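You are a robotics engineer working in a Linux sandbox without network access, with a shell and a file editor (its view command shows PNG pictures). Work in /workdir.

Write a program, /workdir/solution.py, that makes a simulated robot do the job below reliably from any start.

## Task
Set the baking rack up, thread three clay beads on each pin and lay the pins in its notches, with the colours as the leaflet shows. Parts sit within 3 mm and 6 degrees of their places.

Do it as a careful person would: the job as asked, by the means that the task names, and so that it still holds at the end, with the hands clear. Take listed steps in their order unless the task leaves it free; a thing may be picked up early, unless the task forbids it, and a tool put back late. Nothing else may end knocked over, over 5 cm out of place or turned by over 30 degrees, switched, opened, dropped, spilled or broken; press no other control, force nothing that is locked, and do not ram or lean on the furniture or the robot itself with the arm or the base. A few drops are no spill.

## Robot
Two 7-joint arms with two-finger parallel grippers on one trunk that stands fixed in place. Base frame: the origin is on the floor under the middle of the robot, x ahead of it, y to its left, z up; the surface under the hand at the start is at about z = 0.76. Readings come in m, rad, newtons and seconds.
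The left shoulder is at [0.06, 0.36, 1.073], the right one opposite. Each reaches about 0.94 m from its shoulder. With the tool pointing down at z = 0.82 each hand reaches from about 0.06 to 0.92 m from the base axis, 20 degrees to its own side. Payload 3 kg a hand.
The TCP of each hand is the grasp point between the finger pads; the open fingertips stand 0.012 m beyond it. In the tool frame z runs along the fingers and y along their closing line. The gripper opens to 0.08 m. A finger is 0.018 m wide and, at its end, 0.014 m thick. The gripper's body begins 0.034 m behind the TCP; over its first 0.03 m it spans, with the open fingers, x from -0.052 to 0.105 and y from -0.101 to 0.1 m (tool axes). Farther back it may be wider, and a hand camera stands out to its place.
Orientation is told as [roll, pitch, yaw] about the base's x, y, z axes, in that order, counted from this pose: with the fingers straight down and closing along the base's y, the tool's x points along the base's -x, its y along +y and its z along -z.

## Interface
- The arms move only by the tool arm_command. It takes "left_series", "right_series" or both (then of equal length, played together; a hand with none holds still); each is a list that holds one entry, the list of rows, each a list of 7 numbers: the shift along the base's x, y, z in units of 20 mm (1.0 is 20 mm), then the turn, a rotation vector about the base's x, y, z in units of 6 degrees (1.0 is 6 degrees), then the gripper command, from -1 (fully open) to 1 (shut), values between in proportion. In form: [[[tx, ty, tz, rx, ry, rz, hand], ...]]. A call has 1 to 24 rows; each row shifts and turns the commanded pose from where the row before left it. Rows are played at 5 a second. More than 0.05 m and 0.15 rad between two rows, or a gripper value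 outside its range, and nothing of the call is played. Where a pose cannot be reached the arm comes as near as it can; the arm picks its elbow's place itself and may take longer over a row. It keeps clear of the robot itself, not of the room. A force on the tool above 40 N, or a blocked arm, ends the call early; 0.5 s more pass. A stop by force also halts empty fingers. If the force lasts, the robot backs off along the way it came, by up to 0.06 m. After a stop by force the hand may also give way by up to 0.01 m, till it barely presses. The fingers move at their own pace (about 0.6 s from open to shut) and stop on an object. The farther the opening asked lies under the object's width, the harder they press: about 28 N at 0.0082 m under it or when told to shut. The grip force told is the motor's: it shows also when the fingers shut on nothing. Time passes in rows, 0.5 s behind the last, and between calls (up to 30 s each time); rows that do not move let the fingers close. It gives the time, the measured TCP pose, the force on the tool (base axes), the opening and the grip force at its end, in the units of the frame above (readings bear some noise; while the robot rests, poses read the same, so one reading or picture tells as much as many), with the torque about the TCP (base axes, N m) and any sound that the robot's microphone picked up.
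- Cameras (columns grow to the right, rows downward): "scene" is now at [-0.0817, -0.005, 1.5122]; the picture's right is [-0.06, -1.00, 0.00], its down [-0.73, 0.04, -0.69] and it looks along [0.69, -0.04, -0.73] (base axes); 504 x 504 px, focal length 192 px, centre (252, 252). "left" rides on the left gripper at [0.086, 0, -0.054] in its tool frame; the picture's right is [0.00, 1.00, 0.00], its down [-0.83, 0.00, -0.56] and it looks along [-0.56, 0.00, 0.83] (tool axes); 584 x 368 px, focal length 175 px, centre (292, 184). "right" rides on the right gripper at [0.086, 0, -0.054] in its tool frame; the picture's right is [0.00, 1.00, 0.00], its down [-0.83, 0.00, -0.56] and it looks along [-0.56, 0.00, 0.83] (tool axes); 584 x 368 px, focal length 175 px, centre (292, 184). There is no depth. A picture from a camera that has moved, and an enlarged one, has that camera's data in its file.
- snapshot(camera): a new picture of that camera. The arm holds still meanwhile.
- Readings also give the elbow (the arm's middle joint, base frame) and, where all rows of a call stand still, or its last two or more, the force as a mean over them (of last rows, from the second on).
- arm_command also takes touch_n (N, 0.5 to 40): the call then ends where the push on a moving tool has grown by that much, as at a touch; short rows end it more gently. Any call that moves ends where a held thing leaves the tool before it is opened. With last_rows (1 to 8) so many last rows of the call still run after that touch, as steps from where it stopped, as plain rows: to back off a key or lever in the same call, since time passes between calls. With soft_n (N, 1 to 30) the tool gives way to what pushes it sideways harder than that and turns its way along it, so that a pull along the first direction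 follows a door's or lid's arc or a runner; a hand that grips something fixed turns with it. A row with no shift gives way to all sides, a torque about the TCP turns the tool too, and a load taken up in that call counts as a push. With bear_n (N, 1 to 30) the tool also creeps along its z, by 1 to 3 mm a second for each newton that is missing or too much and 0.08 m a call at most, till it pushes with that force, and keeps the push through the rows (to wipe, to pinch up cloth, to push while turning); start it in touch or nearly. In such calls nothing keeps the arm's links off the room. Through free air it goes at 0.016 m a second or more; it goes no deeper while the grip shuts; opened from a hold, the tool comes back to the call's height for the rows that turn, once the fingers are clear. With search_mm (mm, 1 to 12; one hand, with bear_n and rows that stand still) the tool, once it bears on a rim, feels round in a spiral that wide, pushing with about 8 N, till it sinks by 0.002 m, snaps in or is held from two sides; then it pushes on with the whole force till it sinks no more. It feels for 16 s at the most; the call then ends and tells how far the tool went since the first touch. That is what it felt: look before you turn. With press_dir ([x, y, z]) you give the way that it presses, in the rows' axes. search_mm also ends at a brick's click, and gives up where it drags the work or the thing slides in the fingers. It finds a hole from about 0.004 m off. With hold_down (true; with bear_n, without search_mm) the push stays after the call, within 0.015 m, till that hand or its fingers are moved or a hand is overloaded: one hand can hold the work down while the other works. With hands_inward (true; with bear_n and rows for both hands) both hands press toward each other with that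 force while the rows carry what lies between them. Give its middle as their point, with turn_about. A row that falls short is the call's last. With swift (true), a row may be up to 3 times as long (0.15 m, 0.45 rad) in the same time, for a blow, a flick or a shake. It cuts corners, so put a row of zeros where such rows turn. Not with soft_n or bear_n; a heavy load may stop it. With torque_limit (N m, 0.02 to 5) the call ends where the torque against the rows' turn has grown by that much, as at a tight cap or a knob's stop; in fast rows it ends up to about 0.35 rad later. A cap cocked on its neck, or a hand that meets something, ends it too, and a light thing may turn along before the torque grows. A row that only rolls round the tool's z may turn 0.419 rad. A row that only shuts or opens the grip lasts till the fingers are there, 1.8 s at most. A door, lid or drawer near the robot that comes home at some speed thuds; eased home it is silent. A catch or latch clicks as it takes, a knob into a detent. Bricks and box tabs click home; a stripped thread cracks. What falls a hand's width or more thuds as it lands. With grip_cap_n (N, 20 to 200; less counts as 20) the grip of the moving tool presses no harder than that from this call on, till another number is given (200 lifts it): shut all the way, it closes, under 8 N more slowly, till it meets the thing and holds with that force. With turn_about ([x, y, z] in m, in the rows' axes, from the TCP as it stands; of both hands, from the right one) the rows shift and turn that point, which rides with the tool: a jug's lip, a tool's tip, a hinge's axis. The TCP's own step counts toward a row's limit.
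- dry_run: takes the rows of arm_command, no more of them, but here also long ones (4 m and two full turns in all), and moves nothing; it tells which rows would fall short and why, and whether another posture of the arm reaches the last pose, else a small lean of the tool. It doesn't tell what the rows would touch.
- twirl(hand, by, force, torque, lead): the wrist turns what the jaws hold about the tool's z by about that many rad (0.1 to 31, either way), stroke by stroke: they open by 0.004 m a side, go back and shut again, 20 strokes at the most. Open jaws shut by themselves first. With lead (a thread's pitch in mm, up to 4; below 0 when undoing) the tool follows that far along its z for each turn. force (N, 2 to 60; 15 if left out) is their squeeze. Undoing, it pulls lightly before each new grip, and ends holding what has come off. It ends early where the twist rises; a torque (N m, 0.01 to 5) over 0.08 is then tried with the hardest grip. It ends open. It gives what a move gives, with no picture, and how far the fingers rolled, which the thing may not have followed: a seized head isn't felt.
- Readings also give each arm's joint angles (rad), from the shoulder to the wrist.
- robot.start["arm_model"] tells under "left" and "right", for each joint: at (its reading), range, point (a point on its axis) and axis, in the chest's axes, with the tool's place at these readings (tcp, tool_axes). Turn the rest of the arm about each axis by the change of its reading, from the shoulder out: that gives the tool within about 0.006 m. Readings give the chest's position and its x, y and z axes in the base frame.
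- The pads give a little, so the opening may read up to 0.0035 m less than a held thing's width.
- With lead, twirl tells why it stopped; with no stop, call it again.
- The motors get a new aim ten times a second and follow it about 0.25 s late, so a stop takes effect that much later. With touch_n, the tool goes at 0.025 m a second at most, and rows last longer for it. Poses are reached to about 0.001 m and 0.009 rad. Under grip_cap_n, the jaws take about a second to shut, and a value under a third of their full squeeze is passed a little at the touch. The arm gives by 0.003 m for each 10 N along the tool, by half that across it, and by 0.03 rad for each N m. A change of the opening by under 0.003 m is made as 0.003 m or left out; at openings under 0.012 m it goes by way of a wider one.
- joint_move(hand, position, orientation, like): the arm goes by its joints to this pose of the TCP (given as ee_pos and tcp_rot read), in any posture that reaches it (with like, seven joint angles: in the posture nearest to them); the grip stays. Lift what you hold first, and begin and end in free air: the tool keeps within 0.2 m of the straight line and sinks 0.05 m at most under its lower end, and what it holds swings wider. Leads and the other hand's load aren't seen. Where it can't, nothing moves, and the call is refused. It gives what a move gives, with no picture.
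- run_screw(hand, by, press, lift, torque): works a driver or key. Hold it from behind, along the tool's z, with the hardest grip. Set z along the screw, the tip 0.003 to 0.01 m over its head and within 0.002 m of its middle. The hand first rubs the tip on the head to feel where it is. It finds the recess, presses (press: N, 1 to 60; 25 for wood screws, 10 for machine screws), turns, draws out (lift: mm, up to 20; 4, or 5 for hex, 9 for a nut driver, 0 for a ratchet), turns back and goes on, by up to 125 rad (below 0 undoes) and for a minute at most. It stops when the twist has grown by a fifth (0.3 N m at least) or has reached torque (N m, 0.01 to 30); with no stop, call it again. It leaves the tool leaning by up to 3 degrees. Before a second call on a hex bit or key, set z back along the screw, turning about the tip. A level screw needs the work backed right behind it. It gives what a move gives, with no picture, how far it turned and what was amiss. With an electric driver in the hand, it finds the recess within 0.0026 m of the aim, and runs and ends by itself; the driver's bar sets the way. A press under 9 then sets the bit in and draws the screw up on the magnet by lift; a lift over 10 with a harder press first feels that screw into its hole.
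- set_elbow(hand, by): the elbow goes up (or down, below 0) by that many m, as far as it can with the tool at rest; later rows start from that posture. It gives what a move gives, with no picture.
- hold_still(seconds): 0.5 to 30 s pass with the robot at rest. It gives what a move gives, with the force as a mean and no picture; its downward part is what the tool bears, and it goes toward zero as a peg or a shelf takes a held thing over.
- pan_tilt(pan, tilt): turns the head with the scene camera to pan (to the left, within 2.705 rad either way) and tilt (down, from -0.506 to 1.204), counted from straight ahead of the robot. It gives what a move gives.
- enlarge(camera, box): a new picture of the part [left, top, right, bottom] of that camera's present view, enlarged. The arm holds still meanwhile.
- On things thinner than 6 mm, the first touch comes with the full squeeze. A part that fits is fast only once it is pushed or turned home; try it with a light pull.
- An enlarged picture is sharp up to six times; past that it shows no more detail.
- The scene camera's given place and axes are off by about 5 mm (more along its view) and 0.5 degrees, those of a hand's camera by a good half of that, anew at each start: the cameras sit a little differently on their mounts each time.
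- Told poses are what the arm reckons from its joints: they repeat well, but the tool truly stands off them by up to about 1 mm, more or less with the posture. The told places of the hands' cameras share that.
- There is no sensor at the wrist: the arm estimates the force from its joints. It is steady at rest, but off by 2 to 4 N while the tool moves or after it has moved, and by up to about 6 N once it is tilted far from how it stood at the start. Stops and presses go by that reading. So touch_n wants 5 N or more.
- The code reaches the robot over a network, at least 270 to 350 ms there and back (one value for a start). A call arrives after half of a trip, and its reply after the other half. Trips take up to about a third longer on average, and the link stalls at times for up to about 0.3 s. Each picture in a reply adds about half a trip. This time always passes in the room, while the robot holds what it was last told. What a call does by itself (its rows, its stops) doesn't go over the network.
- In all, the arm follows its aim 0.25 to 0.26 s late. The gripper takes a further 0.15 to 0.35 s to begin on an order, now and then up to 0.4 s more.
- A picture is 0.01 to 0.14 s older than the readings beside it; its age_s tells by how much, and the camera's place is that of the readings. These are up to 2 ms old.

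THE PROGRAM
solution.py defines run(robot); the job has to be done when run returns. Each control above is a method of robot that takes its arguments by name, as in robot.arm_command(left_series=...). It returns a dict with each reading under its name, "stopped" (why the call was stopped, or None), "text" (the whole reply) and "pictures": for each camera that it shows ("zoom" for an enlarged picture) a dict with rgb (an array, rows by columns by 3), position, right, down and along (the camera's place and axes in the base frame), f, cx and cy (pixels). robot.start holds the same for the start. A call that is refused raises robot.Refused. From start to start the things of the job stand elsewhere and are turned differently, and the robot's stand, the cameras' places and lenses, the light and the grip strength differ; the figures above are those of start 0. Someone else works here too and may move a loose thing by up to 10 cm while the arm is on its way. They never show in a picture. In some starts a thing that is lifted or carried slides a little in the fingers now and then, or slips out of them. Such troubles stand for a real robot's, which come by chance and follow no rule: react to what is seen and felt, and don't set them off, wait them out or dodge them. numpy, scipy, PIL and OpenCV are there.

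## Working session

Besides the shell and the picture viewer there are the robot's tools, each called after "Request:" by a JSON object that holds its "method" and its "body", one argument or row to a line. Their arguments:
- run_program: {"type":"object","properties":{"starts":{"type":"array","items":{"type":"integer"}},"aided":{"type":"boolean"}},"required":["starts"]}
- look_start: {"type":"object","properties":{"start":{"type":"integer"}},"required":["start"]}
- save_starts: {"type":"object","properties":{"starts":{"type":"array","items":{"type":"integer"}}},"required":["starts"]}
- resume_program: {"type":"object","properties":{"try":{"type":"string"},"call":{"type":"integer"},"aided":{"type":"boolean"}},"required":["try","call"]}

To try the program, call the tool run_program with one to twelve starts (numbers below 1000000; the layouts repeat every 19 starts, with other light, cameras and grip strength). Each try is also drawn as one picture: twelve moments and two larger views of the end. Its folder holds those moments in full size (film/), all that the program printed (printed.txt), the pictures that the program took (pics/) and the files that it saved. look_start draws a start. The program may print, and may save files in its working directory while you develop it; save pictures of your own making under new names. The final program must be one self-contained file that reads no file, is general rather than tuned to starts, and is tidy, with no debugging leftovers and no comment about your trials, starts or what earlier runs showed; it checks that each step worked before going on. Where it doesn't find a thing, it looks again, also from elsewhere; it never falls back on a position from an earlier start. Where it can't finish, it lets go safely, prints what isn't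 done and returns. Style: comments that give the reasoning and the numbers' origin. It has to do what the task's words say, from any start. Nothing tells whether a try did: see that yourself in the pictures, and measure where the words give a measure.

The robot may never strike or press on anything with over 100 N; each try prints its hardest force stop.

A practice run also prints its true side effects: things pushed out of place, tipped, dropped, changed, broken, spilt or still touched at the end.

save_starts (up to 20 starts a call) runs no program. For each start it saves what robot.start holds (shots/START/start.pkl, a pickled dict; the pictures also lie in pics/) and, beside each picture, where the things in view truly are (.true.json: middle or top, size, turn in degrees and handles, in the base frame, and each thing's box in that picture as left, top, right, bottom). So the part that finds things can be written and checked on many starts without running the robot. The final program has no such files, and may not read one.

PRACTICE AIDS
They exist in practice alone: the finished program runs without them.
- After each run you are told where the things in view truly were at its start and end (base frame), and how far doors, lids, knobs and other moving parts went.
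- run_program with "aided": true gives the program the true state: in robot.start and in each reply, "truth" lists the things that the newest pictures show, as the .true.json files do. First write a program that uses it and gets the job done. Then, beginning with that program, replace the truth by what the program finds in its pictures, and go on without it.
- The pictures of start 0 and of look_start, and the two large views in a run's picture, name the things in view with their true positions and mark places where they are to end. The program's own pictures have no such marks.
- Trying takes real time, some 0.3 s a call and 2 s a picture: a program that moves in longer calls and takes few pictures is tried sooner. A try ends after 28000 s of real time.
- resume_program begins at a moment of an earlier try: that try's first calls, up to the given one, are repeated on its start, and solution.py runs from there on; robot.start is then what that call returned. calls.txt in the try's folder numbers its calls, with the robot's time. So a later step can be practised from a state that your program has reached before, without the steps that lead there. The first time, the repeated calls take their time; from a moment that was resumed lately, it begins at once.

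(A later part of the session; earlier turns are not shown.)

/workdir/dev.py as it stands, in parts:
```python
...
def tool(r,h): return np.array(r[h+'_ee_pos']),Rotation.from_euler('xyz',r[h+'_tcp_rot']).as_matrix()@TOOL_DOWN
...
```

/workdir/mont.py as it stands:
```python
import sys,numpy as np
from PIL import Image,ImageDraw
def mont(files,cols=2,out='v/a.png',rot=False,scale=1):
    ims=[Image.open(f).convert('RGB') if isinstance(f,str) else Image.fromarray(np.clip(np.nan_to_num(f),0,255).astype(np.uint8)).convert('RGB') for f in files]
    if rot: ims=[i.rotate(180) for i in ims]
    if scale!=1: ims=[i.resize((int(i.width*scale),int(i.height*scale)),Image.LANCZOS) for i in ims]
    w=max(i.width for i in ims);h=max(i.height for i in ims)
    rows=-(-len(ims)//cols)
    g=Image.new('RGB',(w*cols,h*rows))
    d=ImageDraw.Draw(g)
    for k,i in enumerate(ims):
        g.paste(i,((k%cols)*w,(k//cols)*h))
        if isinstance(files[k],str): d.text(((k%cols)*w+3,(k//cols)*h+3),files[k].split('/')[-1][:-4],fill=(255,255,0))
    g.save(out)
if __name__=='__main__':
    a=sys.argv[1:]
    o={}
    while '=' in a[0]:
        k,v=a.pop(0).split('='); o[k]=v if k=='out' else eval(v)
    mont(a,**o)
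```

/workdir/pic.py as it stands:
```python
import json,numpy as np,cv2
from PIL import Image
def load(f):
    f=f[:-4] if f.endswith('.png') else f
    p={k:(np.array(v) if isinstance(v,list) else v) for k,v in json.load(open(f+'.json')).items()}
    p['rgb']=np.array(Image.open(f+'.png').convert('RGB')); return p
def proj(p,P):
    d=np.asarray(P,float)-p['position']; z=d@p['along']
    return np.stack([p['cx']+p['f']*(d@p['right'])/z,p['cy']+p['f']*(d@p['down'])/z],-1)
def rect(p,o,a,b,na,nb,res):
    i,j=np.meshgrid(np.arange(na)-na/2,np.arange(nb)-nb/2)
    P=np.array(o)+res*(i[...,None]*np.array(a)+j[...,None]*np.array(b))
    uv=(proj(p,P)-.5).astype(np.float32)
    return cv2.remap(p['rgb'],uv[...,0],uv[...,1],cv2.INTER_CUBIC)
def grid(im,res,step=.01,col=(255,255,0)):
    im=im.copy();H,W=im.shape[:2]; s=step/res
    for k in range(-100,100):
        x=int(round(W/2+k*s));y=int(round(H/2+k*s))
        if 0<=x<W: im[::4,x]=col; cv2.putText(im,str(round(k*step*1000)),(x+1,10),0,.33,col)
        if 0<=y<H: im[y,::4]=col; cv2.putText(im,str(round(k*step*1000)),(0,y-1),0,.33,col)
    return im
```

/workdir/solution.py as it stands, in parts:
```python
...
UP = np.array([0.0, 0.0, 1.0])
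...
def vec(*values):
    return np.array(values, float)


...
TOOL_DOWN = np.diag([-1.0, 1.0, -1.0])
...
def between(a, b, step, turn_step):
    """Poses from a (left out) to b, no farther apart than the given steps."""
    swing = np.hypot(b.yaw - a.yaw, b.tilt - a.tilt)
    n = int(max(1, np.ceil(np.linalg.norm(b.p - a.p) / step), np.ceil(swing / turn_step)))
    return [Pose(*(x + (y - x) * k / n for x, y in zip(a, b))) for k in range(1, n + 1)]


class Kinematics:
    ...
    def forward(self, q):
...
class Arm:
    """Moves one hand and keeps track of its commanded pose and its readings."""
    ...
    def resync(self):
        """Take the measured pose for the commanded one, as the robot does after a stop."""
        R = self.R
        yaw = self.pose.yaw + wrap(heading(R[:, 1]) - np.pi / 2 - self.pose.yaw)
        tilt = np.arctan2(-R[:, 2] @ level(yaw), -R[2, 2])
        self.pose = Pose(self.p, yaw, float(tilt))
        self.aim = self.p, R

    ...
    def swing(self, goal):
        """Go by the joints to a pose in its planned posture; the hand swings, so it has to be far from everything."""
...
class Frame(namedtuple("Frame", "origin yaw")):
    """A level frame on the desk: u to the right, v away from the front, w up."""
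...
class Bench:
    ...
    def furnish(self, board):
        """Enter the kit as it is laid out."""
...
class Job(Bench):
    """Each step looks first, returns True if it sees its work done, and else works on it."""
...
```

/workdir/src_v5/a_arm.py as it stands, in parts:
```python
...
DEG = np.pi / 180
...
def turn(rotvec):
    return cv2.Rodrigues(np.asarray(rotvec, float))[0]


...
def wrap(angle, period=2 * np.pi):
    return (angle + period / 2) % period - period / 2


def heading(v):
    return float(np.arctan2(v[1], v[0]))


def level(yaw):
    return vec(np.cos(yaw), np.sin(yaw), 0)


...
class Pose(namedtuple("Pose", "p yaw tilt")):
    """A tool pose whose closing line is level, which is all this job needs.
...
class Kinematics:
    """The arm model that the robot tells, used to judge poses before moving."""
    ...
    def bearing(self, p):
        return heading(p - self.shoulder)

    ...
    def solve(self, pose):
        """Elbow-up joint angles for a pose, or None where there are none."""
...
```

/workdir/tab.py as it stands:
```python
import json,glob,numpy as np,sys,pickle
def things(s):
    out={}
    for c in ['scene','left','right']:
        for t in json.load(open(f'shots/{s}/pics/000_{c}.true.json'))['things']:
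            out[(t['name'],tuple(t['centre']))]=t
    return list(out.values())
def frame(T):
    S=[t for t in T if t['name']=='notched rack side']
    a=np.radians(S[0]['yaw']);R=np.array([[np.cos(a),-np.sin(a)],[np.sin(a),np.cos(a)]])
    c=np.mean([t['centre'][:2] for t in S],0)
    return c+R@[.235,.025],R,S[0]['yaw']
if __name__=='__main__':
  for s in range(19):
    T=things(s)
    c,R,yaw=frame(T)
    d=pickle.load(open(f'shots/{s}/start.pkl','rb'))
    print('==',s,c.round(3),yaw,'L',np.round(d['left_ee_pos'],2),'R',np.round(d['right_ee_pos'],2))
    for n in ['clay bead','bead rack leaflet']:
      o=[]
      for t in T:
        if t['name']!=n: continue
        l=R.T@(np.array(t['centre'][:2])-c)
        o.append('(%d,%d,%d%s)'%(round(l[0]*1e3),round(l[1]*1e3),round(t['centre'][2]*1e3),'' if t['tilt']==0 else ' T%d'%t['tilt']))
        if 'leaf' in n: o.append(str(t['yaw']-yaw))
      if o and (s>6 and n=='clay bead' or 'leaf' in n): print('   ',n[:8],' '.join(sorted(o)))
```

View /workdir/v/a.png

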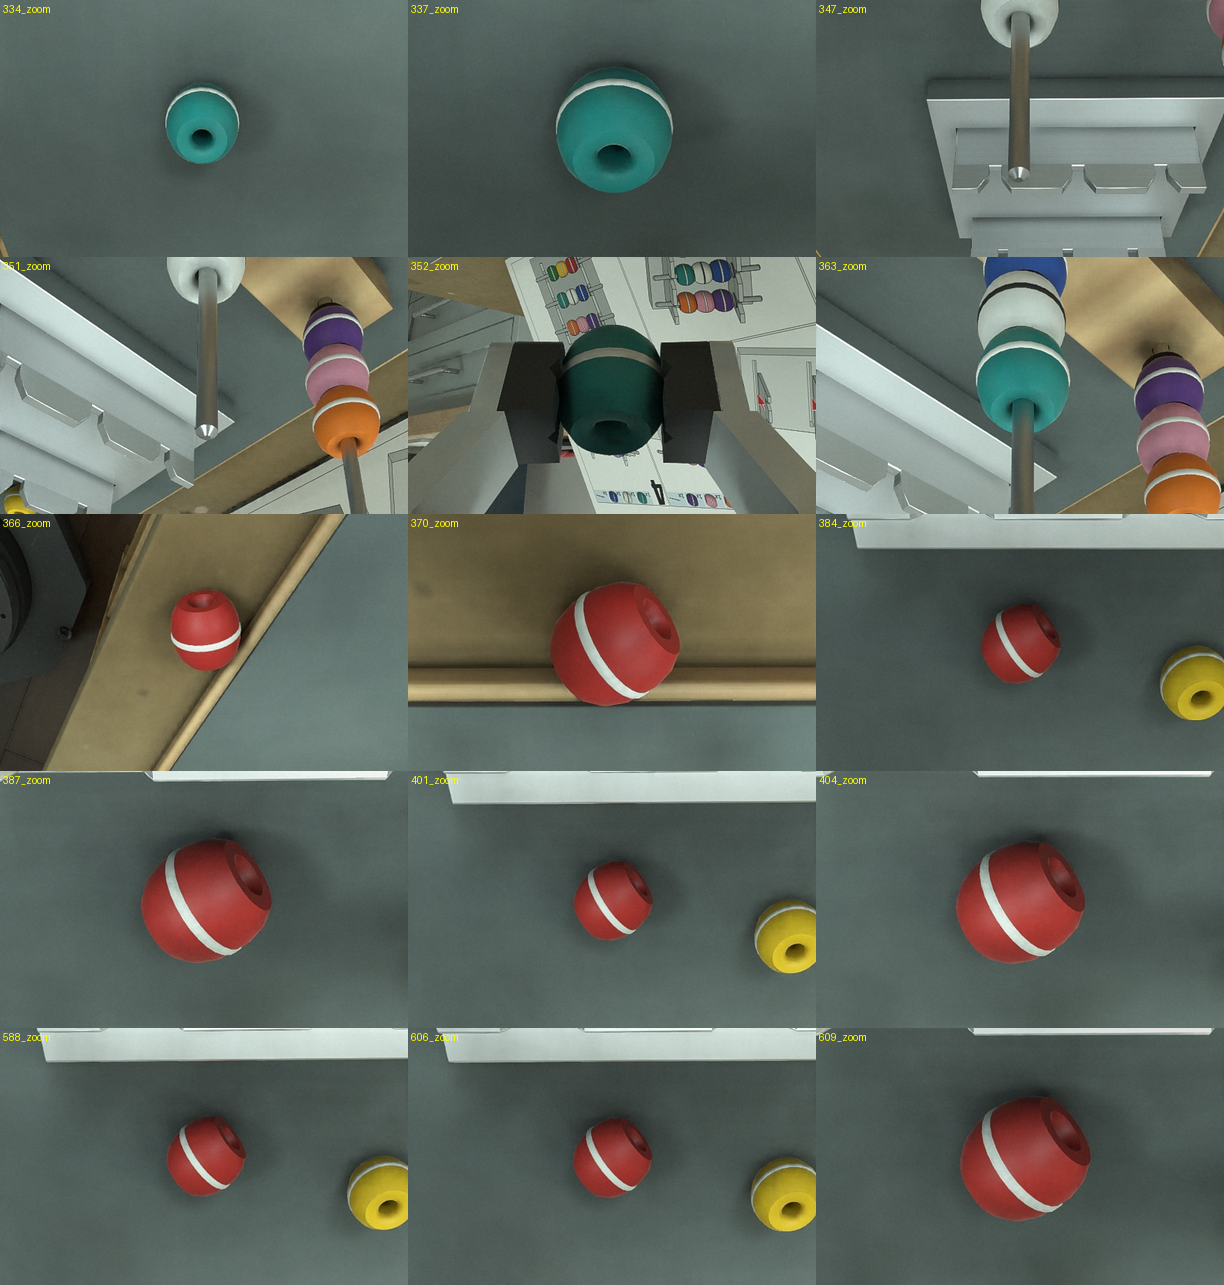

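```bash
cd /workdir; sed -n 385,470p runs/037_start206/calls.txt | awk '{printf "%s %s %s; ", $1,$2,substr($4,1,3)}'; echo; ls runs/037_start206/pics | grep png | sort -n | sed -n 70,100p | tr '\n' ' '; grep -n joint_move runs/037_start206/calls.txt | head -12; cat runs/037_start206/printed.txt | head -8; ls runs/037_start206/film
```

```text
385 742.0 arm; 386 743.3 arm; 387 745.1 arm; 388 747.3 arm; 389 747.8 dry; 390 750.5 arm; 391 750.9 enl; 392 751.5 dry; 393 754.4 arm; 394 754.8 enl; 395 755.7 enl; 396 758.0 dry; 397 760.3 arm; 398 761.9 arm; 399 763.2 arm; 400 764.5 arm; 401 767.8 arm; 402 769.5 arm; 403 771.2 arm; 404 771.6 dry; 405 777.7 arm; 406 779.0 joi; 407 779.4 dry; 408 785.1 arm; 409 785.5 enl; 410 786.9 dry; 411 792.6 arm; 412 793.7 joi; 413 794.1 dry; 414 800.0 arm; 415 801.3 arm; 416 801.6 enl; 417 802.4 dry; 418 805.8 arm; 419 806.3 enl; 420 807.0 dry; 421 809.9 arm; 422 810.3 enl; 423 811.3 dry; 424 813.9 arm; 425 815.1 arm; 426 816.5 arm; 427 817.8 arm; 428 820.7 arm; 429 822.1 arm; 430 823.4 arm; 431 825.1 arm; 432 828.1 arm; 433 828.6 dry; 434 832.7 arm; 435 833.9 arm; 436 835.2 arm; 437 835.7 dry; 438 836.1 dry; 439 836.5 dry; 440 837.1 dry; 441 837.5 dry; 442 846.4 dry; 443 846.9 dry; 444 847.4 dry; 445 847.8 dry; 446 848.2 dry; 447 848.7 dry; 448 849.1 dry; 449 849.6 dry; 450 850.1 dry; 451 850.5 dry; 452 850.9 dry; 453 851.3 dry; 454 851.8 dry; 455 852.2 dry; 456 852.7 dry; 457 854.5 arm; 458 855.6 arm; 459 856.1 dry; 460 856.6 dry; 461 857.1 dry; 462 857.5 dry; 463 857.9 dry; 464 863.0 joi; 465 863.5 dry; 466 869.2 arm; 467 870.5 arm; 468 870.9 enl; 469 871.5 enl; 470 873.0 dry; 
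395_zoom.png 396_zoom.png 412_zoom.png 422_zoom.png 429_zoom.png 440_zoom.png 443_zoom.png 444_zoom.png 459_zoom.png 466_zoom.png 469_zoom.png 472_zoom.png 520_zoom.png 521_zoom.png 529_zoom.png 530_zoom.png 533_zoom.png 536_zoom.png 539_zoom.png 548_zoom.png 556_zoom.png 564_zoom.png 565_zoom.png 574_zoom.png 575_zoom.png 578_zoom.png 581_zoom.png 589_zoom.png 598_zoom.png 606_zoom.png 614_zoom.png 5:5 11.1 s joint_move
71:71 141.8 s joint_move
108:108 218.2 s joint_move
326:326 605.4 s joint_move
332:332 618.1 s joint_move
361:361 681.9 s joint_move
370:370 704.5 s joint_move
378:378 727.4 s joint_move
406:406 779.0 s joint_move
412:412 793.7 s joint_move
464:464 863.0 s joint_move
473:473 882.6 s joint_move
Trying again: the left hand does not reach its pose.
Trying again: the left hand does not reach its pose.
Trying again: the left hand has no clear route.
Trying again: the left hand has no clear route.
Trying again: the left hand has no clear route.
Trying again: the left hand does not reach its pose.
Trying again: the far pin is not to be seen in the block.
Trying again: the far pin is not to be seen in the block.
00_0s.png
01_56s.png
02_109s.png
03_180s.png
04_290s.png
05_454s.png
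06_626s.png
07_821s.png
08_1021s.png
09_1261s.png
10_1553s.png
11_1863s.png
```

```bash
cd /workdir; for r in runs/03[2458]_start*; do n=$(grep -c -E "miss|ESCAPE" $r/dbg.txt 2>/dev/null); s=${r##*start}; [ "$n" != 0 ] && echo "$r layout $((s%19)): $(grep -E 'miss|ESCAPE' $r/dbg.txt | tr -s ' \n' ' ')"; done; cat sim.py | head -80
```

```text
runs/032_start68 layout 11:  miss 3.2 0.3 
runs/032_start74 layout 17:  miss 3.3 0.3 miss 10.0 1.6 miss 7.7 1.6 miss 5.5 1.6 
runs/032_start75 layout 18:  miss 3.2 0.3 
runs/034_start100 layout 5:  miss 3.0 0.2 
runs/034_start101 layout 6:  miss 3.0 0.3 miss 19.8 1.9 miss 18.6 2.0 ESCAPE miss 20.9 0.9 miss 21.0 0.9 miss 22.1 2.5 miss 22.3 2.1 ESCAPE miss 3.1 0.5 miss 3.0 0.2 
runs/034_start98 layout 3:  miss 31.5 0.4 miss 4.7 0.0 miss 3.1 0.6 miss 122.9 0.5 
runs/034_start99 layout 4:  miss 3.1 0.1 
runs/035_start110 layout 15:  miss 3.2 0.2 
runs/035_start111 layout 16:  miss 3.2 0.5 miss 3.4 0.3 
runs/035_start119 layout 5:  miss 3.1 0.2 
runs/038_start206 layout 16:  miss 3.1 0.1 miss 3.0 0.4 
"""offline planning check for all layouts"""
from dev import *
import dev
from tab import things
dev._quiet=True
class Rb:
    def __init__(s,st): s.start=pickle.load(open(f'shots/{st}/start.pkl','rb'))
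def setup(st):
    j=Job(Rb(st)); j.furnish(true_board(st)); j.active=j.arms[0]
    T=things(st)
    lf=[t for t in T if 'leaflet' in t['name']]
    bs=[t for t in T if t['name']=='clay bead']
    j.beads=[Bead(k//3,k%3,None) for k in range(len(bs))]
    for b,t in zip(j.beads,bs): j.enter_bead(b,vec(*t['centre'])); b.t=t
    return j
if __name__=='__main__':
  for st in map(int,sys.argv[1:]):
    j=setup(st); t0=time.time(); out=[]
    for side in range(2):
        arm,op,take,put,k=j.plan_side(side,j.sides[side]); assert k==side; out.append('%s t%d v%d'%(arm.name[0],round(put.tilt/DEG),round(j.base.local(put.p)[1]/MM)))
        j.enter_side(side,Plate(j.base.at(SIDE_SEATS[side]),j.base.R))
    for p in range(3): j.enter_pin(p,j.pins[p]._replace(beads=STACKED))
    for b in j.beads:
        top=0
        for r,g in j.grasps(b,b.centre,UP):
            top=max(top,r or 0)
            if top>1.8: break
        if top<1.8: out.append('%s %.2f'%((j.board.local(b.centre)/MM).round(),top))
    print(st,len(j.beads),round(time.time()-t0,1),out)
```

```bash
cd /workdir; cat > x_res.py <<'E'

def run(robot):
    s = robot.start
    print(sorted(s))
    print(s['text'][:900])
    m = s.get('arm_model')
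    print(m and m['left']['range'])
E
cat src/[0a-h]_*.py x_res.py > solution.py
```

```text
(no output)
```

Request:
{"method": "resume_program", "body": {
  "try": "037_start206",
  "call": 434,
  "aided": true
}}

```text
start 206: the program ran to its end; ended at 833 s after 0 calls; force stops 0; side effects: bead pin2 is still touched; picture: runs/039_start206/film.png
truly, at the start (base frame, m): notched rack side middle [0.884, 0.198, 0.797], turned -135.0 degrees; notched rack side middle [0.856, 0.17, 0.797], turned -135.0 degrees; bead pin middle [0.757, 0.163, 0.835], turned -135.0 degrees; clay bead middle [0.659, 0.185, 0.779], turned 115.0 degrees; clay bead middle [0.587, -0.011, 0.779], turned 37.0 degrees; clay bead middle [0.542, -0.037, 0.779], turned 60.0 degrees; bead pin middle [0.803, 0.117, 0.835], turned -135.0 degrees; clay bead middle [0.631, 0.052, 0.779], turned 36.0 degrees; clay bead middle [0.419, -0.141, 0.77], turned 58.0 degrees; clay bead middle [0.586, 0.097, 0.779], turned 122.0 degrees; bead pin middle [0.849, 0.071, 0.835], turned -135.0 degrees; clay bead middle [0.514, -0.135, 0.779], turned -5.0 degrees; clay bead middle [0.541, -0.32, 0.77], turned 120.0 degrees; clay bead middle [0.613, 0.152, 0.779], turned -22.0 degrees; bead board middle [0.693, 0.028, 0.775], turned -135.0 degrees; baking rack base middle [0.721, 0.0, 0.776], turned -135.0 degrees
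truly, at the end (base frame, m): notched rack side middle [0.749, 0.027, 0.797], turned -135.0 degrees; notched rack side middle [0.694, -0.027, 0.797], turned -135.0 degrees; bead pin middle [0.757, 0.163, 0.835], turned -135.0 degrees; clay bead middle [0.494, 0.145, 0.963], turned -131.0 degrees; clay bead middle [0.497, 0.143, 0.983], turned -12.0 degrees; clay bead middle [0.501, 0.139, 1.002], turned -2.0 degrees; bead pin middle [0.802, 0.116, 0.835], turned -135.0 degrees; clay bead middle [0.803, 0.117, 0.813], turned -172.0 degrees; clay bead middle [0.802, 0.116, 0.833], turned 131.0 degrees; clay bead middle [0.802, 0.116, 0.853], turned 168.0 degrees; bead pin middle [0.498, 0.142, 0.985], turned -155.0 degrees; clay bead middle [0.757, 0.163, 0.813], turned -50.0 degrees; clay bead middle [0.757, 0.163, 0.833], turned -95.0 degrees; clay bead middle [0.757, 0.162, 0.853], turned -62.0 degrees; bead board middle [0.693, 0.028, 0.775], turned -135.0 degrees; baking rack base middle [0.721, 0.0, 0.776], turned -135.0 degrees
['arm_model', 'chest axes', 'chest position', 'head pan, tilt', 'left hand out of reach, approached as far as the arm can', "left joints allow a turn about the tool's z of", 'left_ee_pos', 'left_elbow', 'left_gripper_force', 'left_gripper_width', 'left_joint angles', 'left_tcp_rot', 'left_wrist_force', 'left_wrist_torque', 'pictures', 'right_ee_pos', 'right_elbow', 'right_gripper_force', 'right_gripper_width', 'right_joint angles', 'right_tcp_rot', 'right_wrist_force', 'right_wrist_torque', 'stopped', 'text', 'time_s', 'truth']
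time_s: 832.7
left_ee_pos: [0.506, 0.1354, 1.0402]
left_tcp_rot: [0.0, -0.593, -0.621]
left_wrist_force: [0.8, 0.8, -0.3]
left_wrist_torque: [-0.27, 0.0, -0.16]
left_gripper_width: 0.0042
left_gripper_force: 38.5
left_joint angles: [-1.306, -0.237, 1.482, 2.197, -2.224, -0.571, 2.065]
left_elbow: [0.1219, 0.2741, 1.3821]
left hand out of reach, approached as far as the arm can: row 15 (row 15: joint 6, 7 at its end (1 is at the shoulder); short by 0.002 m and 0.07 rad)
right_ee_pos: [0.1458, -0.6789, 1.1529]
right_tcp_rot: [0.0, 0.002, -1.307]
right_wrist_force: [1.1, 0.9, -1.1]
right_wrist_torque: [-0.01, 0.28, -0.03]
right_gripper_width: 0.0336
right_gripper_force: 0.0
right_joint angles: [-1.285, -0.733, -0.019, 2.524, -0.012, 1.353, 0.012]
right_elbow: [0.016, -0.2161, 1.3631]
left joints allow a turn about the tool's z of: [6.109, 0.0]
chest position: [0.0001, -0.0001, 1.073]
chest 
[[-2.86234, 2.86234], [-1.72788, 1.72788], [-2.86234, 2.86234], [0.10472, 3.03687], [-2.86234, 2.86234], [-0.57596, 3.12414], [-3.64774, 2.07694]]
```

```bash
cd /workdir; cat > t_flip.py <<'E'
from dev import *
import dev; dev._quiet=True
rec=[]
for run in sorted(glob.glob('runs/03[2458]_start*')):
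    try: log=pickle.load(open(run+'/log.pkl','rb'))
    except Exception: continue
    st=log[0][2]; K={h:Kinematics(st['arm_model'][h],np.array(st['chest position'])) for h in('left','right')}
    rd=dict(st)
    for i,(n,kw,r) in enumerate(log[1:],1):
        if n=='arm_command':
            h='left' if 'left_series' in kw else 'right'
            q0=np.array(rd[h+'_joint angles']); q1=np.array(r[h+'_joint angles'])
            oor='out of reach' in r['text']
            rec.append((run[5:],i,h,q0,q1,oor,r['stopped'],len(kw[h+'_series'][0]),r['time_s']-rd['time_s'],rd[h+'_gripper_width']))
            if oor: print(run[5:],i,h,q0.round(1),q1.round(1),r['stopped'],len(kw[h+'_series'][0]),round(r['time_s']-rd['time_s'],1),[l for l in r['text'].split('\n') if 'out of reach' in l][0][50:150])
        rd.update(r)
q6=np.array([x[4][5] for x in rec]); q5=np.array([x[4][4] for x in rec])
print(len(rec),np.histogram(q6,[-.6,-.4,-.2,0,.1,.2,.3,.4,.6,1,3])[0])
import collections
print(collections.Counter((x[0][4:],int(x[0].split('start')[1])%19) for x in rec if x[4][5]<0.15))
print('flipped',collections.Counter((x[0][4:],int(x[0].split('start')[1])%19) for x in rec if abs(x[4][4])>1.6))
E
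python3 t_flip.py
```

```text
032_start74 614 left [-2.8 -0.7  2.8  1.9 -0.9 -0.6  0.7] [-2.8 -0.7  2.8  1.8 -0.9 -0.6  0.7] None 9 2.4 rm can: row 4 (row 4: joint 3, 6 at its end (1 is at the shoulder); short by 0.005 m and 0.017 rad)
032_start74 615 left [-2.8 -0.7  2.8  1.8 -0.9 -0.6  0.7] [-2.8 -0.8  2.9  1.8 -0.9 -0.6  0.7] None 4 1.4 rm can: row 3 (row 3: joint 3, 6 at its end (1 is at the shoulder); short by 0.01 m and 0.035 rad)
032_start74 616 left [-2.8 -0.8  2.9  1.8 -0.9 -0.6  0.7] [-2.8 -0.8  2.9  1.8 -0.9 -0.6  0.7] None 2 1.0 rm can: row 1 (row 1: joint 3, 6 at its end (1 is at the shoulder); short by 0.008 m and 0.035 rad)
032_start74 617 left [-2.8 -0.8  2.9  1.8 -0.9 -0.6  0.7] [-2.8 -0.8  2.8  1.8 -0.9 -0.6  0.7] None 2 1.1 rm can: row 1 (row 1: joint 3, 6 at its end (1 is at the shoulder); short by 0.006 m and 0.035 rad)
034_start98 126 left [ 2.  -0.4 -1.7  2.3 -0.5  0.8 -1.3] [ 2.9 -1.5 -1.6  1.1 -1.7  1.4 -2.3] None 20 5.0 rm can: row 18 (row 18: joint 1 at its end (1 is at the shoulder); short by 0.031 m and 0.0 rad)
034_start98 127 left [ 2.9 -1.5 -1.6  1.1 -1.7  1.4 -2.3] [ 2.9 -1.4 -1.6  1.1 -1.6  1.4 -2.3] None 6 1.7 rm can: row 5 (row 5: joint 1 at its end (1 is at the shoulder); short by 0.004 m and 0.0 rad)
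034_start98 166 left [ 2.  -0.9 -1.6  2.3 -0.9  1.2  1.2] [ 2.9 -1.3 -1.9  0.8 -0.9  1.6  1.3] None 16 3.0 rm can: row 11 (row 11: joint 1 at its end (1 is at the shoulder); short by 0.005 m and 0.0 rad)
13667 [  58   54  150  154  133  383  633 1617 5592 4893]
Counter({('start98', 3): 34, ('start73', 16): 31, ('start117', 3): 31, ('start105', 10): 27, ('start71', 14): 26, ('start67', 10): 23, ('start74', 17): 23, ('start99', 4): 21, ('start96', 1): 20, ('start101', 6): 20, ('start70', 13): 19, ('start72', 15): 17, ('start77', 1): 17, ('start102', 7): 17, ('start94', 18): 17, ('start112', 17): 16, ('start75', 18): 13, ('start113', 18): 11, ('start68', 11): 10, ('start110', 15): 9, ('start111', 16): 9, ('start206', 16): 9, ('start108', 13): 8, ('start103', 8): 7, ('start109', 14): 7, ('start209', 0): 5, ('start100', 5): 2, ('start119', 5): 2, ('start78', 2): 1, ('start104', 9): 1, ('start97', 2): 1, ('start116', 2): 1})
flipped Counter({('start74', 17): 31, ('start111', 16): 21, ('start206', 16): 19, ('start96', 1): 14, ('start117', 3): 11, ('start108', 13): 9, ('start109', 14): 9, ('start112', 17): 9, ('start105', 10): 8, ('start99', 4): 8, ('start69', 12): 7, ('start72', 15): 7, ('start73', 16): 7, ('start102', 7): 7, ('start75', 18): 6, ('start113', 18): 6, ('start107', 12): 5, ('start98', 3): 4})
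```

```bash
cd /workdir; cat > t_flip2.py <<'E'
from dev import *
import dev; dev._quiet=True
def pose_of(p,R,q,K):
    yaw=heading(R[:,1])-np.pi/2
    c=K.bearing(p)+q[6]*np.sign(K.axes[6,2])
    tilt=np.arctan2(-R[:,2]@level(yaw),-R[2,2])
    best=None
    for y in yaw+2*np.pi*np.arange(-1,2):
        s=K.solve(Pose(p,y,tilt))
        if s is not None:
            d=np.abs(s-q); 
            bad=max(0,(K.low-s).max(),(s-K.high).max())
            sc=bad*10+abs(y-c)*.1
            if best is None or sc<best[0]: best=(sc,Pose(p,y,tilt),s)
    return best
rec=[]
for run in sorted(glob.glob('runs/03[458]_start*')):
    log=pickle.load(open(run+'/log.pkl','rb'))
    st=log[0][2]; K={h:Kinematics(st['arm_model'][h],np.array(st['chest position'])) for h in('left','right')}
    rd=dict(st)
    for i,(n,kw,r) in enumerate(log[1:],1):
        if n=='arm_command':
            h='left' if 'left_series' in kw else 'right'
            rows=np.array(kw[h+'_series'][0])
            if np.abs(rows[:,:6]).sum()>6:
                q0=np.array(rd[h+'_joint angles']); q1=np.array(r[h+'_joint angles'])
                p,R=tool(rd,h); b=pose_of(p,R,q0,K[h])
                if b:
                    ps=b[1]; qs=[b[2]]; t0=ps.tilt
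                    for row in rows:
                        p=p+row[:3]*.02; R=turn(row[3:6]*6*DEG)@R
                        yaw=ps.yaw+wrap(heading(R[:,1])-np.pi/2-ps.yaw); ps=Pose(p,yaw,np.arctan2(-R[:,2]@level(yaw),-R[2,2]))
                        s=K[h].solve(ps)
                        if s is not None: qs.append(s)
                    qs=np.array(qs)
                    rec.append((run[5:],i,h,q0,q1,qs,t0,ps.tilt,rd[h+'_gripper_width']))
        rd.update(r)
pickle.dump(rec,open('v/flip.pkl','wb'))
E
time python3 t_flip2.py; cat > t_flip3.py <<'E'
import pickle,numpy as np
np.set_printoptions(suppress=True,linewidth=200)
rec=pickle.load(open('v/flip.pkl','rb'))
edges=[-1,-.2,0,.1,.2,.3,.4,.6,3]
for a,b in zip(edges,edges[1:]):
    s=[x for x in rec if a<=x[5][:,5].min()<b and np.abs(x[3]-x[5][0]).max()<1]
    w=sum(np.abs(x[4]-x[5][-1])[4:].max()>1 for x in s); sh=sum(np.abs(x[4]-x[5][-1])[:3].max()>1 for x in s)
    print(a,b,len(s),'wrist twisted after',w,'shoulder',sh)
for x in rec:
    if x[5][:,5].min()<0.1 and x[0].startswith('035'): print(x[0],x[1],x[2][0],'tilt',round(x[6]*57.3),round(x[7]*57.3),'q6',x[5][0,5].round(1),x[5][:,5].min().round(1),x[5][-1,5].round(1),'real',x[4][4:].round(1),'plan',x[5][-1,4:].round(1),round(x[8]*1000))
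E
python3 t_flip3.py | head -70
```

```text
-1 -0.2 8 wrist twisted after 5 shoulder 0
-0.2 0 17 wrist twisted after 7 shoulder 6
0 0.1 30 wrist twisted after 1 shoulder 2
0.1 0.2 26 wrist twisted after 3 shoulder 2
0.2 0.3 108 wrist twisted after 11 shoulder 16
0.3 0.4 220 wrist twisted after 7 shoulder 8
0.4 0.6 703 wrist twisted after 35 shoulder 78
0.6 3 2149 wrist twisted after 32 shoulder 143
035_start101 268 r tilt -12 35 q6 0.8 0.1 0.1 real [-1.4  0.2 -1.8] plan [-1.1  0.1 -1.9] 34
035_start101 276 r tilt 35 -27 q6 0.1 0.1 1.3 real [-0.2  1.3 -1.6] plan [ 0.5  1.3 -1.9] 20
035_start101 428 r tilt -27 -43 q6 0.6 0.1 0.1 real [ 0.2  0.  -0.3] plan [ 0.5  0.1 -0.6] 34
035_start101 436 r tilt -44 45 q6 0.1 0.1 0.9 real [1.2 1.  1.1] plan [1.1 0.9 1.2] 4
035_start101 539 r tilt -27 -54 q6 0.5 -0.4 0.2 real [-0.4 -0.4 -0.1] plan [ 2.1  0.2 -2.3] 26
035_start101 546 r tilt -54 31 q6 0.2 -0.4 0.8 real [1.1 1.  1.2] plan [0.8 0.8 1.3] 4
035_start108 72 r tilt 0 -36 q6 1.4 0.0 0.1 real [-1.2  0.3  0.5] plan [ 0.8  0.1 -0.9] 80
035_start108 76 r tilt -37 -2 q6 0.2 0.0 1.3 real [-0.9  2.   1. ] plan [-0.   1.3  0. ] 80
035_start108 451 l tilt -27 -45 q6 0.6 0.1 0.1 real [-0.2  0.   0.3] plan [-0.5  0.1  0.5] 34
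035_start108 460 l tilt -45 12 q6 0.1 -0.1 1.1 real [-0.8  1.4 -0.5] plan [-0.2  1.1 -0.9] 4
035_start109 378 l tilt -27 -45 q6 0.6 0.1 0.1 real [ 0.4  0.  -0.1] plan [-0.5  0.1  0.5] 34
035_start109 386 l tilt -45 12 q6 0.1 -0.1 1.1 real [ 0.2  1.1 -1.3] plan [-0.2  1.1 -0.9] 5
035_start110 452 r tilt -27 -44 q6 0.6 0.1 0.1 real [-0.2  0.  -0.1] plan [ 0.6  0.1 -0.7] 34
035_start110 461 r tilt -44 45 q6 0.1 0.1 0.9 real [1.1 0.9 1.2] plan [1.1 0.9 1.1] 4
035_start110 511 r tilt -55 0 q6 0.7 -0.1 0.7 real [-0.1  0.7  1. ] plan [0.  0.7 0.9] 4
035_start111 415 l tilt -27 -45 q6 0.6 0.1 0.1 real [-1.2  0.3  0.9] plan [-0.5  0.1  0.5] 34
035_start111 427 l tilt -45 3 q6 0.1 0.1 1.2 real [ 0.1  1.2 -0.9] plan [-0.   1.2 -0.9] 4
035_start112 373 l tilt -27 -45 q6 0.6 0.1 0.1 real [ 0.3  0.1 -0.1] plan [-0.4  0.1  0.4] 34
035_start112 384 l tilt -45 12 q6 0.1 -0.1 1.1 real [ 0.2  1.1 -1.2] plan [-0.2  1.1 -0.9] 4
035_start112 512 l tilt -27 -45 q6 0.4 -0.2 -0.2 real [ 0.9 -0.2 -0.9] plan [ 0.  -0.2 -0. ] 26
035_start112 519 l tilt -45 45 q6 -0.2 -0.2 1.0 real [-0.7  0.9 -1.1] plan [-1.  1. -1.] 4
035_start113 182 r tilt -27 -56 q6 0.6 -0.0 0.2 real [-1.  -0.2  0.3] plan [ 1.8  0.2 -2. ] 20
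035_start113 188 r tilt -55 -7 q6 0.2 0.1 0.8 real [-0.4  0.9  0.3] plan [ 0.   0.8 -0. ] 34
035_start113 227 r tilt -27 -56 q6 0.8 -0.3 0.2 real [-2.3 -0.1  1.7] plan [ 2.   0.2 -2.1] 20
035_start113 234 r tilt -56 -2 q6 0.2 -0.4 1.3 real [-0.5  1.5  0.5] plan [-0.   1.3  0. ] 34
035_start113 417 l tilt -45 17 q6 0.1 -0.0 1.2 real [-0.3  1.2 -0.8] plan [-0.3  1.2 -0.9] 4
035_start116 14 l tilt 18 -35 q6 1.1 0.1 0.1 real [-1.1  0.1  1.2] plan [-1.1  0.1  1.1] 80
035_start116 17 l tilt -35 18 q6 0.1 0.1 1.4 real [-0.2  1.4  0.6] plan [0.1 1.4 0.4] 80
035_start116 228 l tilt -27 -27 q6 0.4 0.0 0.3 real [ 0.5  0.2 -1. ] plan [ 0.9  0.3 -1.3] 21
035_start117 121 l tilt -27 -2 q6 0.6 0.0 0.7 real [ 0.2  0.7 -1.8] plan [ 0.   0.7 -1.7] 21
035_start117 129 l tilt -9 -27 q6 0.6 0.1 0.6 real [0.1 0.5 0.4] plan [-0.3  0.6  0.6] 34
035_start117 188 r tilt -37 -55 q6 0.7 -0.0 -0.0 real [-1.   0.   0.7] plan [ 0.4 -0.  -0.4] 20
035_start117 194 r tilt -55 -9 q6 -0.0 -0.0 1.2 real [-0.5  1.4  0.7] plan [-0.   1.2  0.2] 34
035_start117 272 r tilt -55 -10 q6 0.1 -0.0 1.3 real [-0.4  1.3  0.6] plan [-0.   1.3  0.3] 34
035_start117 383 l tilt -27 -55 q6 0.5 -0.4 0.2 real [-0.9 -0.6  0.6] plan [ 2.2  0.2 -2.4] 20
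035_start117 392 l tilt -55 0 q6 0.2 -0.5 1.4 real [ 0.4  1.5 -0.4] plan [0.  1.4 0. ] 34
035_start117 444 l tilt -27 -45 q6 0.6 0.1 0.1 real [-1.   0.2  0.9] plan [-0.5  0.1  0.5] 34
035_start117 453 l tilt -45 12 q6 0.1 -0.1 1.1 real [-0.3  1.1 -0.8] plan [-0.2  1.1 -0.9] 4
035_start119 13 l tilt 18 -35 q6 1.1 -0.0 -0.0 real [ 0.1 -0.1  0.1] plan [-1.1 -0.   1.1] 80
035_start119 16 l tilt -35 0 q6 -0.0 -0.0 1.3 real [-0.1  1.4  0.1] plan [-0.   1.3  0. ] 80
035_start119 212 l tilt -27 -27 q6 0.5 0.1 0.1 real [-0.4  0.1  0.4] plan [-0.4  0.1  0.4] 20
035_start119 216 l tilt -27 9 q6 0.1 0.1 0.9 real [0.  0.9 0.1] plan [0.  0.9 0.1] 20
real	0m51.211s
user	0m49.778s
sys	0m0.113s
```

```bash
cd /workdir; cat > x_res.py <<'E'

def run(robot):
    job = Job(robot); arm = job.arms[0]; arm.opening = 0
    job.furnish(Frame(vec(.722, 0, .783), -135 * DEG))
    def show(t): print(t, arm.p.round(3), np.round(arm.readings['left_tcp_rot'], 2), np.round(arm.readings['left_joint angles'], 2), arm.width, arm.readings['time_s'])
    show('start'); print(arm.pose, arm.twisted, arm.kinematics.solve(arm.pose))
    for k in range(5):
        r = robot.arm_command(left_series=[[[0, 0, 1, 0, 0, 0, 1]] * 2]); arm.readings.update(r)
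        show('up'); print('   ', [l[50:] for l in r['text'].split('\n') if 'out of reach' in l])
        if arm.p[2] > 1.15: break
    arm.resync()
    arm.swing(arm.kinematics.parked); show('swung'); print(_log)
E
cat src/[0a-h]_*.py x_res.py > solution.py
```

```text
(no output)
```

Request:
{"method": "resume_program", "body": {
  "try": "037_start206",
  "call": 434,
  "aided": true
}}

```text
start 206: the program crashed; ended at 833 s after 0 calls; force stops 0; side effects: bead pin2 is still touched; picture: runs/040_start206/film.png
truly, at the start (base frame, m): notched rack side middle [0.884, 0.198, 0.797], turned -135.0 degrees; notched rack side middle [0.856, 0.17, 0.797], turned -135.0 degrees; bead pin middle [0.757, 0.163, 0.835], turned -135.0 degrees; clay bead middle [0.659, 0.185, 0.779], turned 115.0 degrees; clay bead middle [0.587, -0.011, 0.779], turned 37.0 degrees; clay bead middle [0.542, -0.037, 0.779], turned 60.0 degrees; bead pin middle [0.803, 0.117, 0.835], turned -135.0 degrees; clay bead middle [0.631, 0.052, 0.779], turned 36.0 degrees; clay bead middle [0.419, -0.141, 0.77], turned 58.0 degrees; clay bead middle [0.586, 0.097, 0.779], turned 122.0 degrees; bead pin middle [0.849, 0.071, 0.835], turned -135.0 degrees; clay bead middle [0.514, -0.135, 0.779], turned -5.0 degrees; clay bead middle [0.541, -0.32, 0.77], turned 120.0 degrees; clay bead middle [0.613, 0.152, 0.779], turned -22.0 degrees; bead board middle [0.693, 0.028, 0.775], turned -135.0 degrees; baking rack base middle [0.721, 0.0, 0.776], turned -135.0 degrees
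truly, at the end (base frame, m): notched rack side middle [0.749, 0.027, 0.797], turned -135.0 degrees; notched rack side middle [0.694, -0.027, 0.797], turned -135.0 degrees; clay bead middle [0.494, 0.145, 0.963], turned -131.0 degrees; clay bead middle [0.497, 0.143, 0.983], turned -12.0 degrees; clay bead middle [0.501, 0.139, 1.002], turned -2.0 degrees; bead pin middle [0.802, 0.116, 0.835], turned -135.0 degrees; clay bead middle [0.802, 0.116, 0.833], turned 131.0 degrees; clay bead middle [0.802, 0.116, 0.853], turned 168.0 degrees; bead pin middle [0.498, 0.142, 0.985], turned -155.0 degrees; bead board middle [0.693, 0.028, 0.775], turned -135.0 degrees; baking rack base middle [0.721, 0.0, 0.776], turned -135.0 degrees
Traceback (most recent call last):
  File "solution.py", line 2392, in run
    job = Job(robot); arm = job.arms[0]; arm.opening = 0
  File "solution.py", line 1686, in __init__
    super().__init__(robot)
    ~~~~~~~~~~~~~~~~^^^^^^^
  File "solution.py", line 1312, in __init__
    self.eyes = {arm: Eye(arm) for arm in self.arms}
                      ~~~^^^^^
  File "solution.py", line 773, in __init__
    self.full = View.of(arm.robot.start["pictures"][arm.name])
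                        ~~~~~~~~~~~~~~~~~~~~~~~~~~~^^^^^^^^^^
KeyError: 'left'
```

```bash
cd /workdir; sed -i 's/job = Job(robot); arm = job.arms\[0\]; arm.opening = 0/arm = Arm(robot, "left", dict(robot.start)); arm.opening = 0/; /job.furnish/d' x_res.py; cat src/[0a-h]_*.py x_res.py > solution.py
```

```text
(no output)
```

Request:
{"method": "resume_program", "body": {
  "try": "037_start206",
  "call": 434,
  "aided": true
}}

```text
start 206: the program ran to its end; ended at 839 s after 6 calls; force stops 0; side effects: bead pin2 is still touched; picture: runs/041_start206/film.png
truly, at the start (base frame, m): notched rack side middle [0.884, 0.198, 0.797], turned -135.0 degrees; notched rack side middle [0.856, 0.17, 0.797], turned -135.0 degrees; bead pin middle [0.757, 0.163, 0.835], turned -135.0 degrees; clay bead middle [0.659, 0.185, 0.779], turned 115.0 degrees; clay bead middle [0.587, -0.011, 0.779], turned 37.0 degrees; clay bead middle [0.542, -0.037, 0.779], turned 60.0 degrees; bead pin middle [0.803, 0.117, 0.835], turned -135.0 degrees; clay bead middle [0.631, 0.052, 0.779], turned 36.0 degrees; clay bead middle [0.419, -0.141, 0.77], turned 58.0 degrees; clay bead middle [0.586, 0.097, 0.779], turned 122.0 degrees; bead pin middle [0.849, 0.071, 0.835], turned -135.0 degrees; clay bead middle [0.514, -0.135, 0.779], turned -5.0 degrees; clay bead middle [0.541, -0.32, 0.77], turned 120.0 degrees; clay bead middle [0.613, 0.152, 0.779], turned -22.0 degrees; bead board middle [0.693, 0.028, 0.775], turned -135.0 degrees; baking rack base middle [0.721, 0.0, 0.776], turned -135.0 degrees
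truly, at the end (base frame, m): notched rack side middle [0.749, 0.027, 0.797], turned -135.0 degrees; notched rack side middle [0.694, -0.027, 0.797], turned -135.0 degrees; clay bead middle [0.495, 0.146, 0.98], turned -132.0 degrees; clay bead middle [0.498, 0.144, 1.0], turned -13.0 degrees; clay bead middle [0.5, 0.141, 1.019], turned -4.0 degrees; bead pin middle [0.802, 0.116, 0.835], turned -135.0 degrees; clay bead middle [0.802, 0.116, 0.833], turned 131.0 degrees; clay bead middle [0.802, 0.116, 0.853], turned 168.0 degrees; bead pin middle [0.498, 0.143, 1.002], turned -157.0 degrees; bead board middle [0.693, 0.028, 0.775], turned -135.0 degrees; baking rack base middle [0.721, 0.0, 0.776], turned -135.0 degrees
start [0.506 0.135 1.04 ] [ 0.   -0.59 -0.62] [-1.31 -0.24  1.48  2.2  -2.22 -0.57  2.06] 0.0042 832.7
Pose(p=array([0.506 , 0.1354, 1.0402]), yaw=-0.621, tilt=-0.593) True [ 0.51845878 -0.26286788 -0.00840772  2.67428804  0.40020497  0.15183343 -0.48886435]
up [0.506 0.136 1.044] [ 0.   -0.6  -0.62] [-1.28 -0.24  1.46  2.19 -2.22 -0.58  2.07] 0.0042 834.0
    ['rm can: row 1 (row 1: joint 6, 7 at its end (1 is at the shoulder); short by 0.016 m and 0.0 rad)']
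up [0.506 0.136 1.048] [ 0.   -0.6  -0.62] [-1.25 -0.25  1.42  2.19 -2.22 -0.58  2.07] 0.0042 835.0
    ['rm can: row 1 (row 1: joint 6, 7 at its end (1 is at the shoulder); short by 0.016 m and 0.0 rad)']
up [0.505 0.137 1.052] [ 0.   -0.62 -0.62] [-1.2  -0.24  1.37  2.2  -2.22 -0.57  2.06] 0.0042 836.3
    ['rm can: row 1 (row 1: joint 6, 7 at its end (1 is at the shoulder); short by 0.016 m and 0.0 rad)']
up [0.505 0.136 1.056] [ 0.01 -0.62 -0.63] [-1.17 -0.24  1.34  2.2  -2.22 -0.58  2.05] 0.0042 837.4
    ['rm can: row 1 (row 1: joint 6, 7 at its end (1 is at the shoulder); short by 0.016 m and 0.0 rad)']
up [0.505 0.137 1.06 ] [ 0.01 -0.62 -0.63] [-1.14 -0.23  1.32  2.19 -2.25 -0.58  2.08] 0.0042 838.6
    ['rm can: row 1 (row 1: joint 6, 7 at its end (1 is at the shoulder); short by 0.016 m and 0.0 rad)']
swung [0.505 0.137 1.06 ] [ 0.01 -0.62 -0.63] [-1.14 -0.23  1.32  2.19 -2.25 -0.58  2.08] 0.0042 838.6
['  untwist left [-1.1 -0.2  1.3  2.2 -2.2 -0.6  2.1]', '  untwist refused']
```

```bash
cd /workdir; cat > x_res.py <<'E'

def run(robot):
    arm = Arm(robot, "left", dict(robot.start)); arm.opening = 0; K = arm.kinematics
    def show(t): print(t, arm.p.round(3), np.round(arm.readings['left_tcp_rot'], 2), np.round(arm.readings['left_joint angles'], 2), arm.width, arm.readings['time_s'])
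    def jm(name, goal, like=True):
        o = Rotation.from_matrix(goal.R @ TOOL_DOWN).as_euler("xyz")
        kw = dict(like=K.solve(goal).tolist()) if like else {}
        try:
            arm.readings.update(robot.joint_move(hand='left', position=goal.p.tolist(), orientation=o.tolist(), **kw)); show(name); return True
        except robot.Refused as e: print(name, 'refused', e)
    b = K.bearing(arm.p)
    for name, goal in (('park', K.parked), ('here0', Pose(arm.p, b, 0.0)), ('same', arm.pose), ('up0', Pose(arm.p + .1 * UP, b, 0.0))):
        print(name, robot.dry_run(**arm.rows(between(arm.pose, goal, .04, .13)[:24]))['text'][:420])
    for name, goal in (('park', K.parked), ('here0', Pose(arm.p, b, 0.0)), ('up0', Pose(arm.p + .1 * UP, b, 0.0)), ('same', arm.pose)):
        if jm(name, goal): break
E
cat src/[0a-h]_*.py x_res.py > solution.py
```

```text
(no output)
```

Request:
{"method": "resume_program", "body": {
  "try": "037_start206",
  "call": 434,
  "aided": true
}}

```text
start 206: the program ran to its end; ended at 836 s after 8 calls; force stops 0; side effects: bead pin2 is still touched; picture: runs/042_start206/film.png
truly, at the start (base frame, m): notched rack side middle [0.884, 0.198, 0.797], turned -135.0 degrees; notched rack side middle [0.856, 0.17, 0.797], turned -135.0 degrees; bead pin middle [0.757, 0.163, 0.835], turned -135.0 degrees; clay bead middle [0.659, 0.185, 0.779], turned 115.0 degrees; clay bead middle [0.587, -0.011, 0.779], turned 37.0 degrees; clay bead middle [0.542, -0.037, 0.779], turned 60.0 degrees; bead pin middle [0.803, 0.117, 0.835], turned -135.0 degrees; clay bead middle [0.631, 0.052, 0.779], turned 36.0 degrees; clay bead middle [0.419, -0.141, 0.77], turned 58.0 degrees; clay bead middle [0.586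, 0.097, 0.779], turned 122.0 degrees; bead pin middle [0.849, 0.071, 0.835], turned -135.0 degrees; clay bead middle [0.514, -0.135, 0.779], turned -5.0 degrees; clay bead middle [0.541, -0.32, 0.77], turned 120.0 degrees; clay bead middle [0.613, 0.152, 0.779], turned -22.0 degrees; bead board middle [0.693, 0.028, 0.775], turned -135.0 degrees; baking rack base middle [0.721, 0.0, 0.776], turned -135.0 degrees
truly, at the end (base frame, m): notched rack side middle [0.749, 0.027, 0.797], turned -135.0 degrees; notched rack side middle [0.694, -0.027, 0.797], turned -135.0 degrees; clay bead middle [0.494, 0.145, 0.963], turned -130.0 degrees; clay bead middle [0.498, 0.142, 0.983], turned -12.0 degrees; clay bead middle [0.501, 0.139, 1.002], turned -2.0 degrees; bead pin middle [0.802, 0.116, 0.835], turned -135.0 degrees; clay bead middle [0.802, 0.116, 0.833], turned 131.0 degrees; clay bead middle [0.802, 0.116, 0.853], turned 168.0 degrees; bead pin middle [0.498, 0.142, 0.985], turned -155.0 degrees; bead board middle [0.693, 0.028, 0.775], turned -135.0 degrees; baking rack base middle [0.721, 0.0, 0.776], turned -135.0 degrees
park left hand would fall short: row 1, 2, 3, 4, 5, 6, 7, 8, 9, 10, 11, 12, 13, 14, 15, 16, 17 (row 1: joint 6, 7 at its end (1 is at the shoulder); short by 0.029 m and 0.087 rad; another posture of the arm reaches the last pose)
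here0 left hand would fall short: row 1, 2, 3, 4, 5 (row 1: joint 6, 7 at its end (1 is at the shoulder); short by 0.001 m and 0.122 rad; another posture of the arm reaches the last pose)
same every row is in reach
up0 left hand would fall short: row 1, 2, 3, 4, 5 (row 1: joint 6, 7 at its end (1 is at the shoulder); short by 0.02 m and 0.122 rad; another posture of the arm reaches the last pose)
park refused it found no way there; nothing moved
here0 refused it found no way there; nothing moved
up0 refused it found no way there; nothing moved
same refused it found no way there; nothing moved
```

```bash
cd /workdir; cat > x_res.py <<'E'

def run(robot):
    arm = Arm(robot, "left", dict(robot.start)); arm.opening = 0; K = arm.kinematics
    def show(t): print(t, arm.p.round(3), np.round(arm.readings['left_tcp_rot'], 2), np.round(arm.readings['left_joint angles'], 2), arm.width, arm.readings['time_s'])
    def jm(name, goal, like=True):
        o = Rotation.from_matrix(goal.R @ TOOL_DOWN).as_euler("xyz")
        kw = dict(like=K.solve(goal).tolist()) if like else {}
        try:
            arm.readings.update(robot.joint_move(hand='left', position=goal.p.tolist(), orientation=o.tolist(), **kw)); show(name); return True
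        except robot.Refused as e: print(name, 'refused', e)
    P = namedtuple('P', 'p R')
    for k in range(4):
        q = np.array(arm.readings['left_joint angles'])
        goal = np.clip(q, K.low + .3 * (k + 1), K.high - .3 * (k + 1)); goal[3] = q[3]
        p0, R0 = K.forward(q)[:2]
        poses = []
        for s in np.linspace(0, 1, 6)[1:]:
            p, R = K.forward(q + s * (goal - q))[:2]
            poses.append(P(arm.p + p - p0, R @ R0.T @ arm.R))
        arm.resync()
        r = robot.arm_command(**arm.rows(poses)); arm.readings.update(r); show('eased')
        print('   ', [l[50:] for l in r['text'].split('\n') if 'out of reach' in l])
        arm.resync()
        if jm('park', K.parked): break
E
cat src/[0a-h]_*.py x_res.py > solution.py
```

```text
(no output)
```

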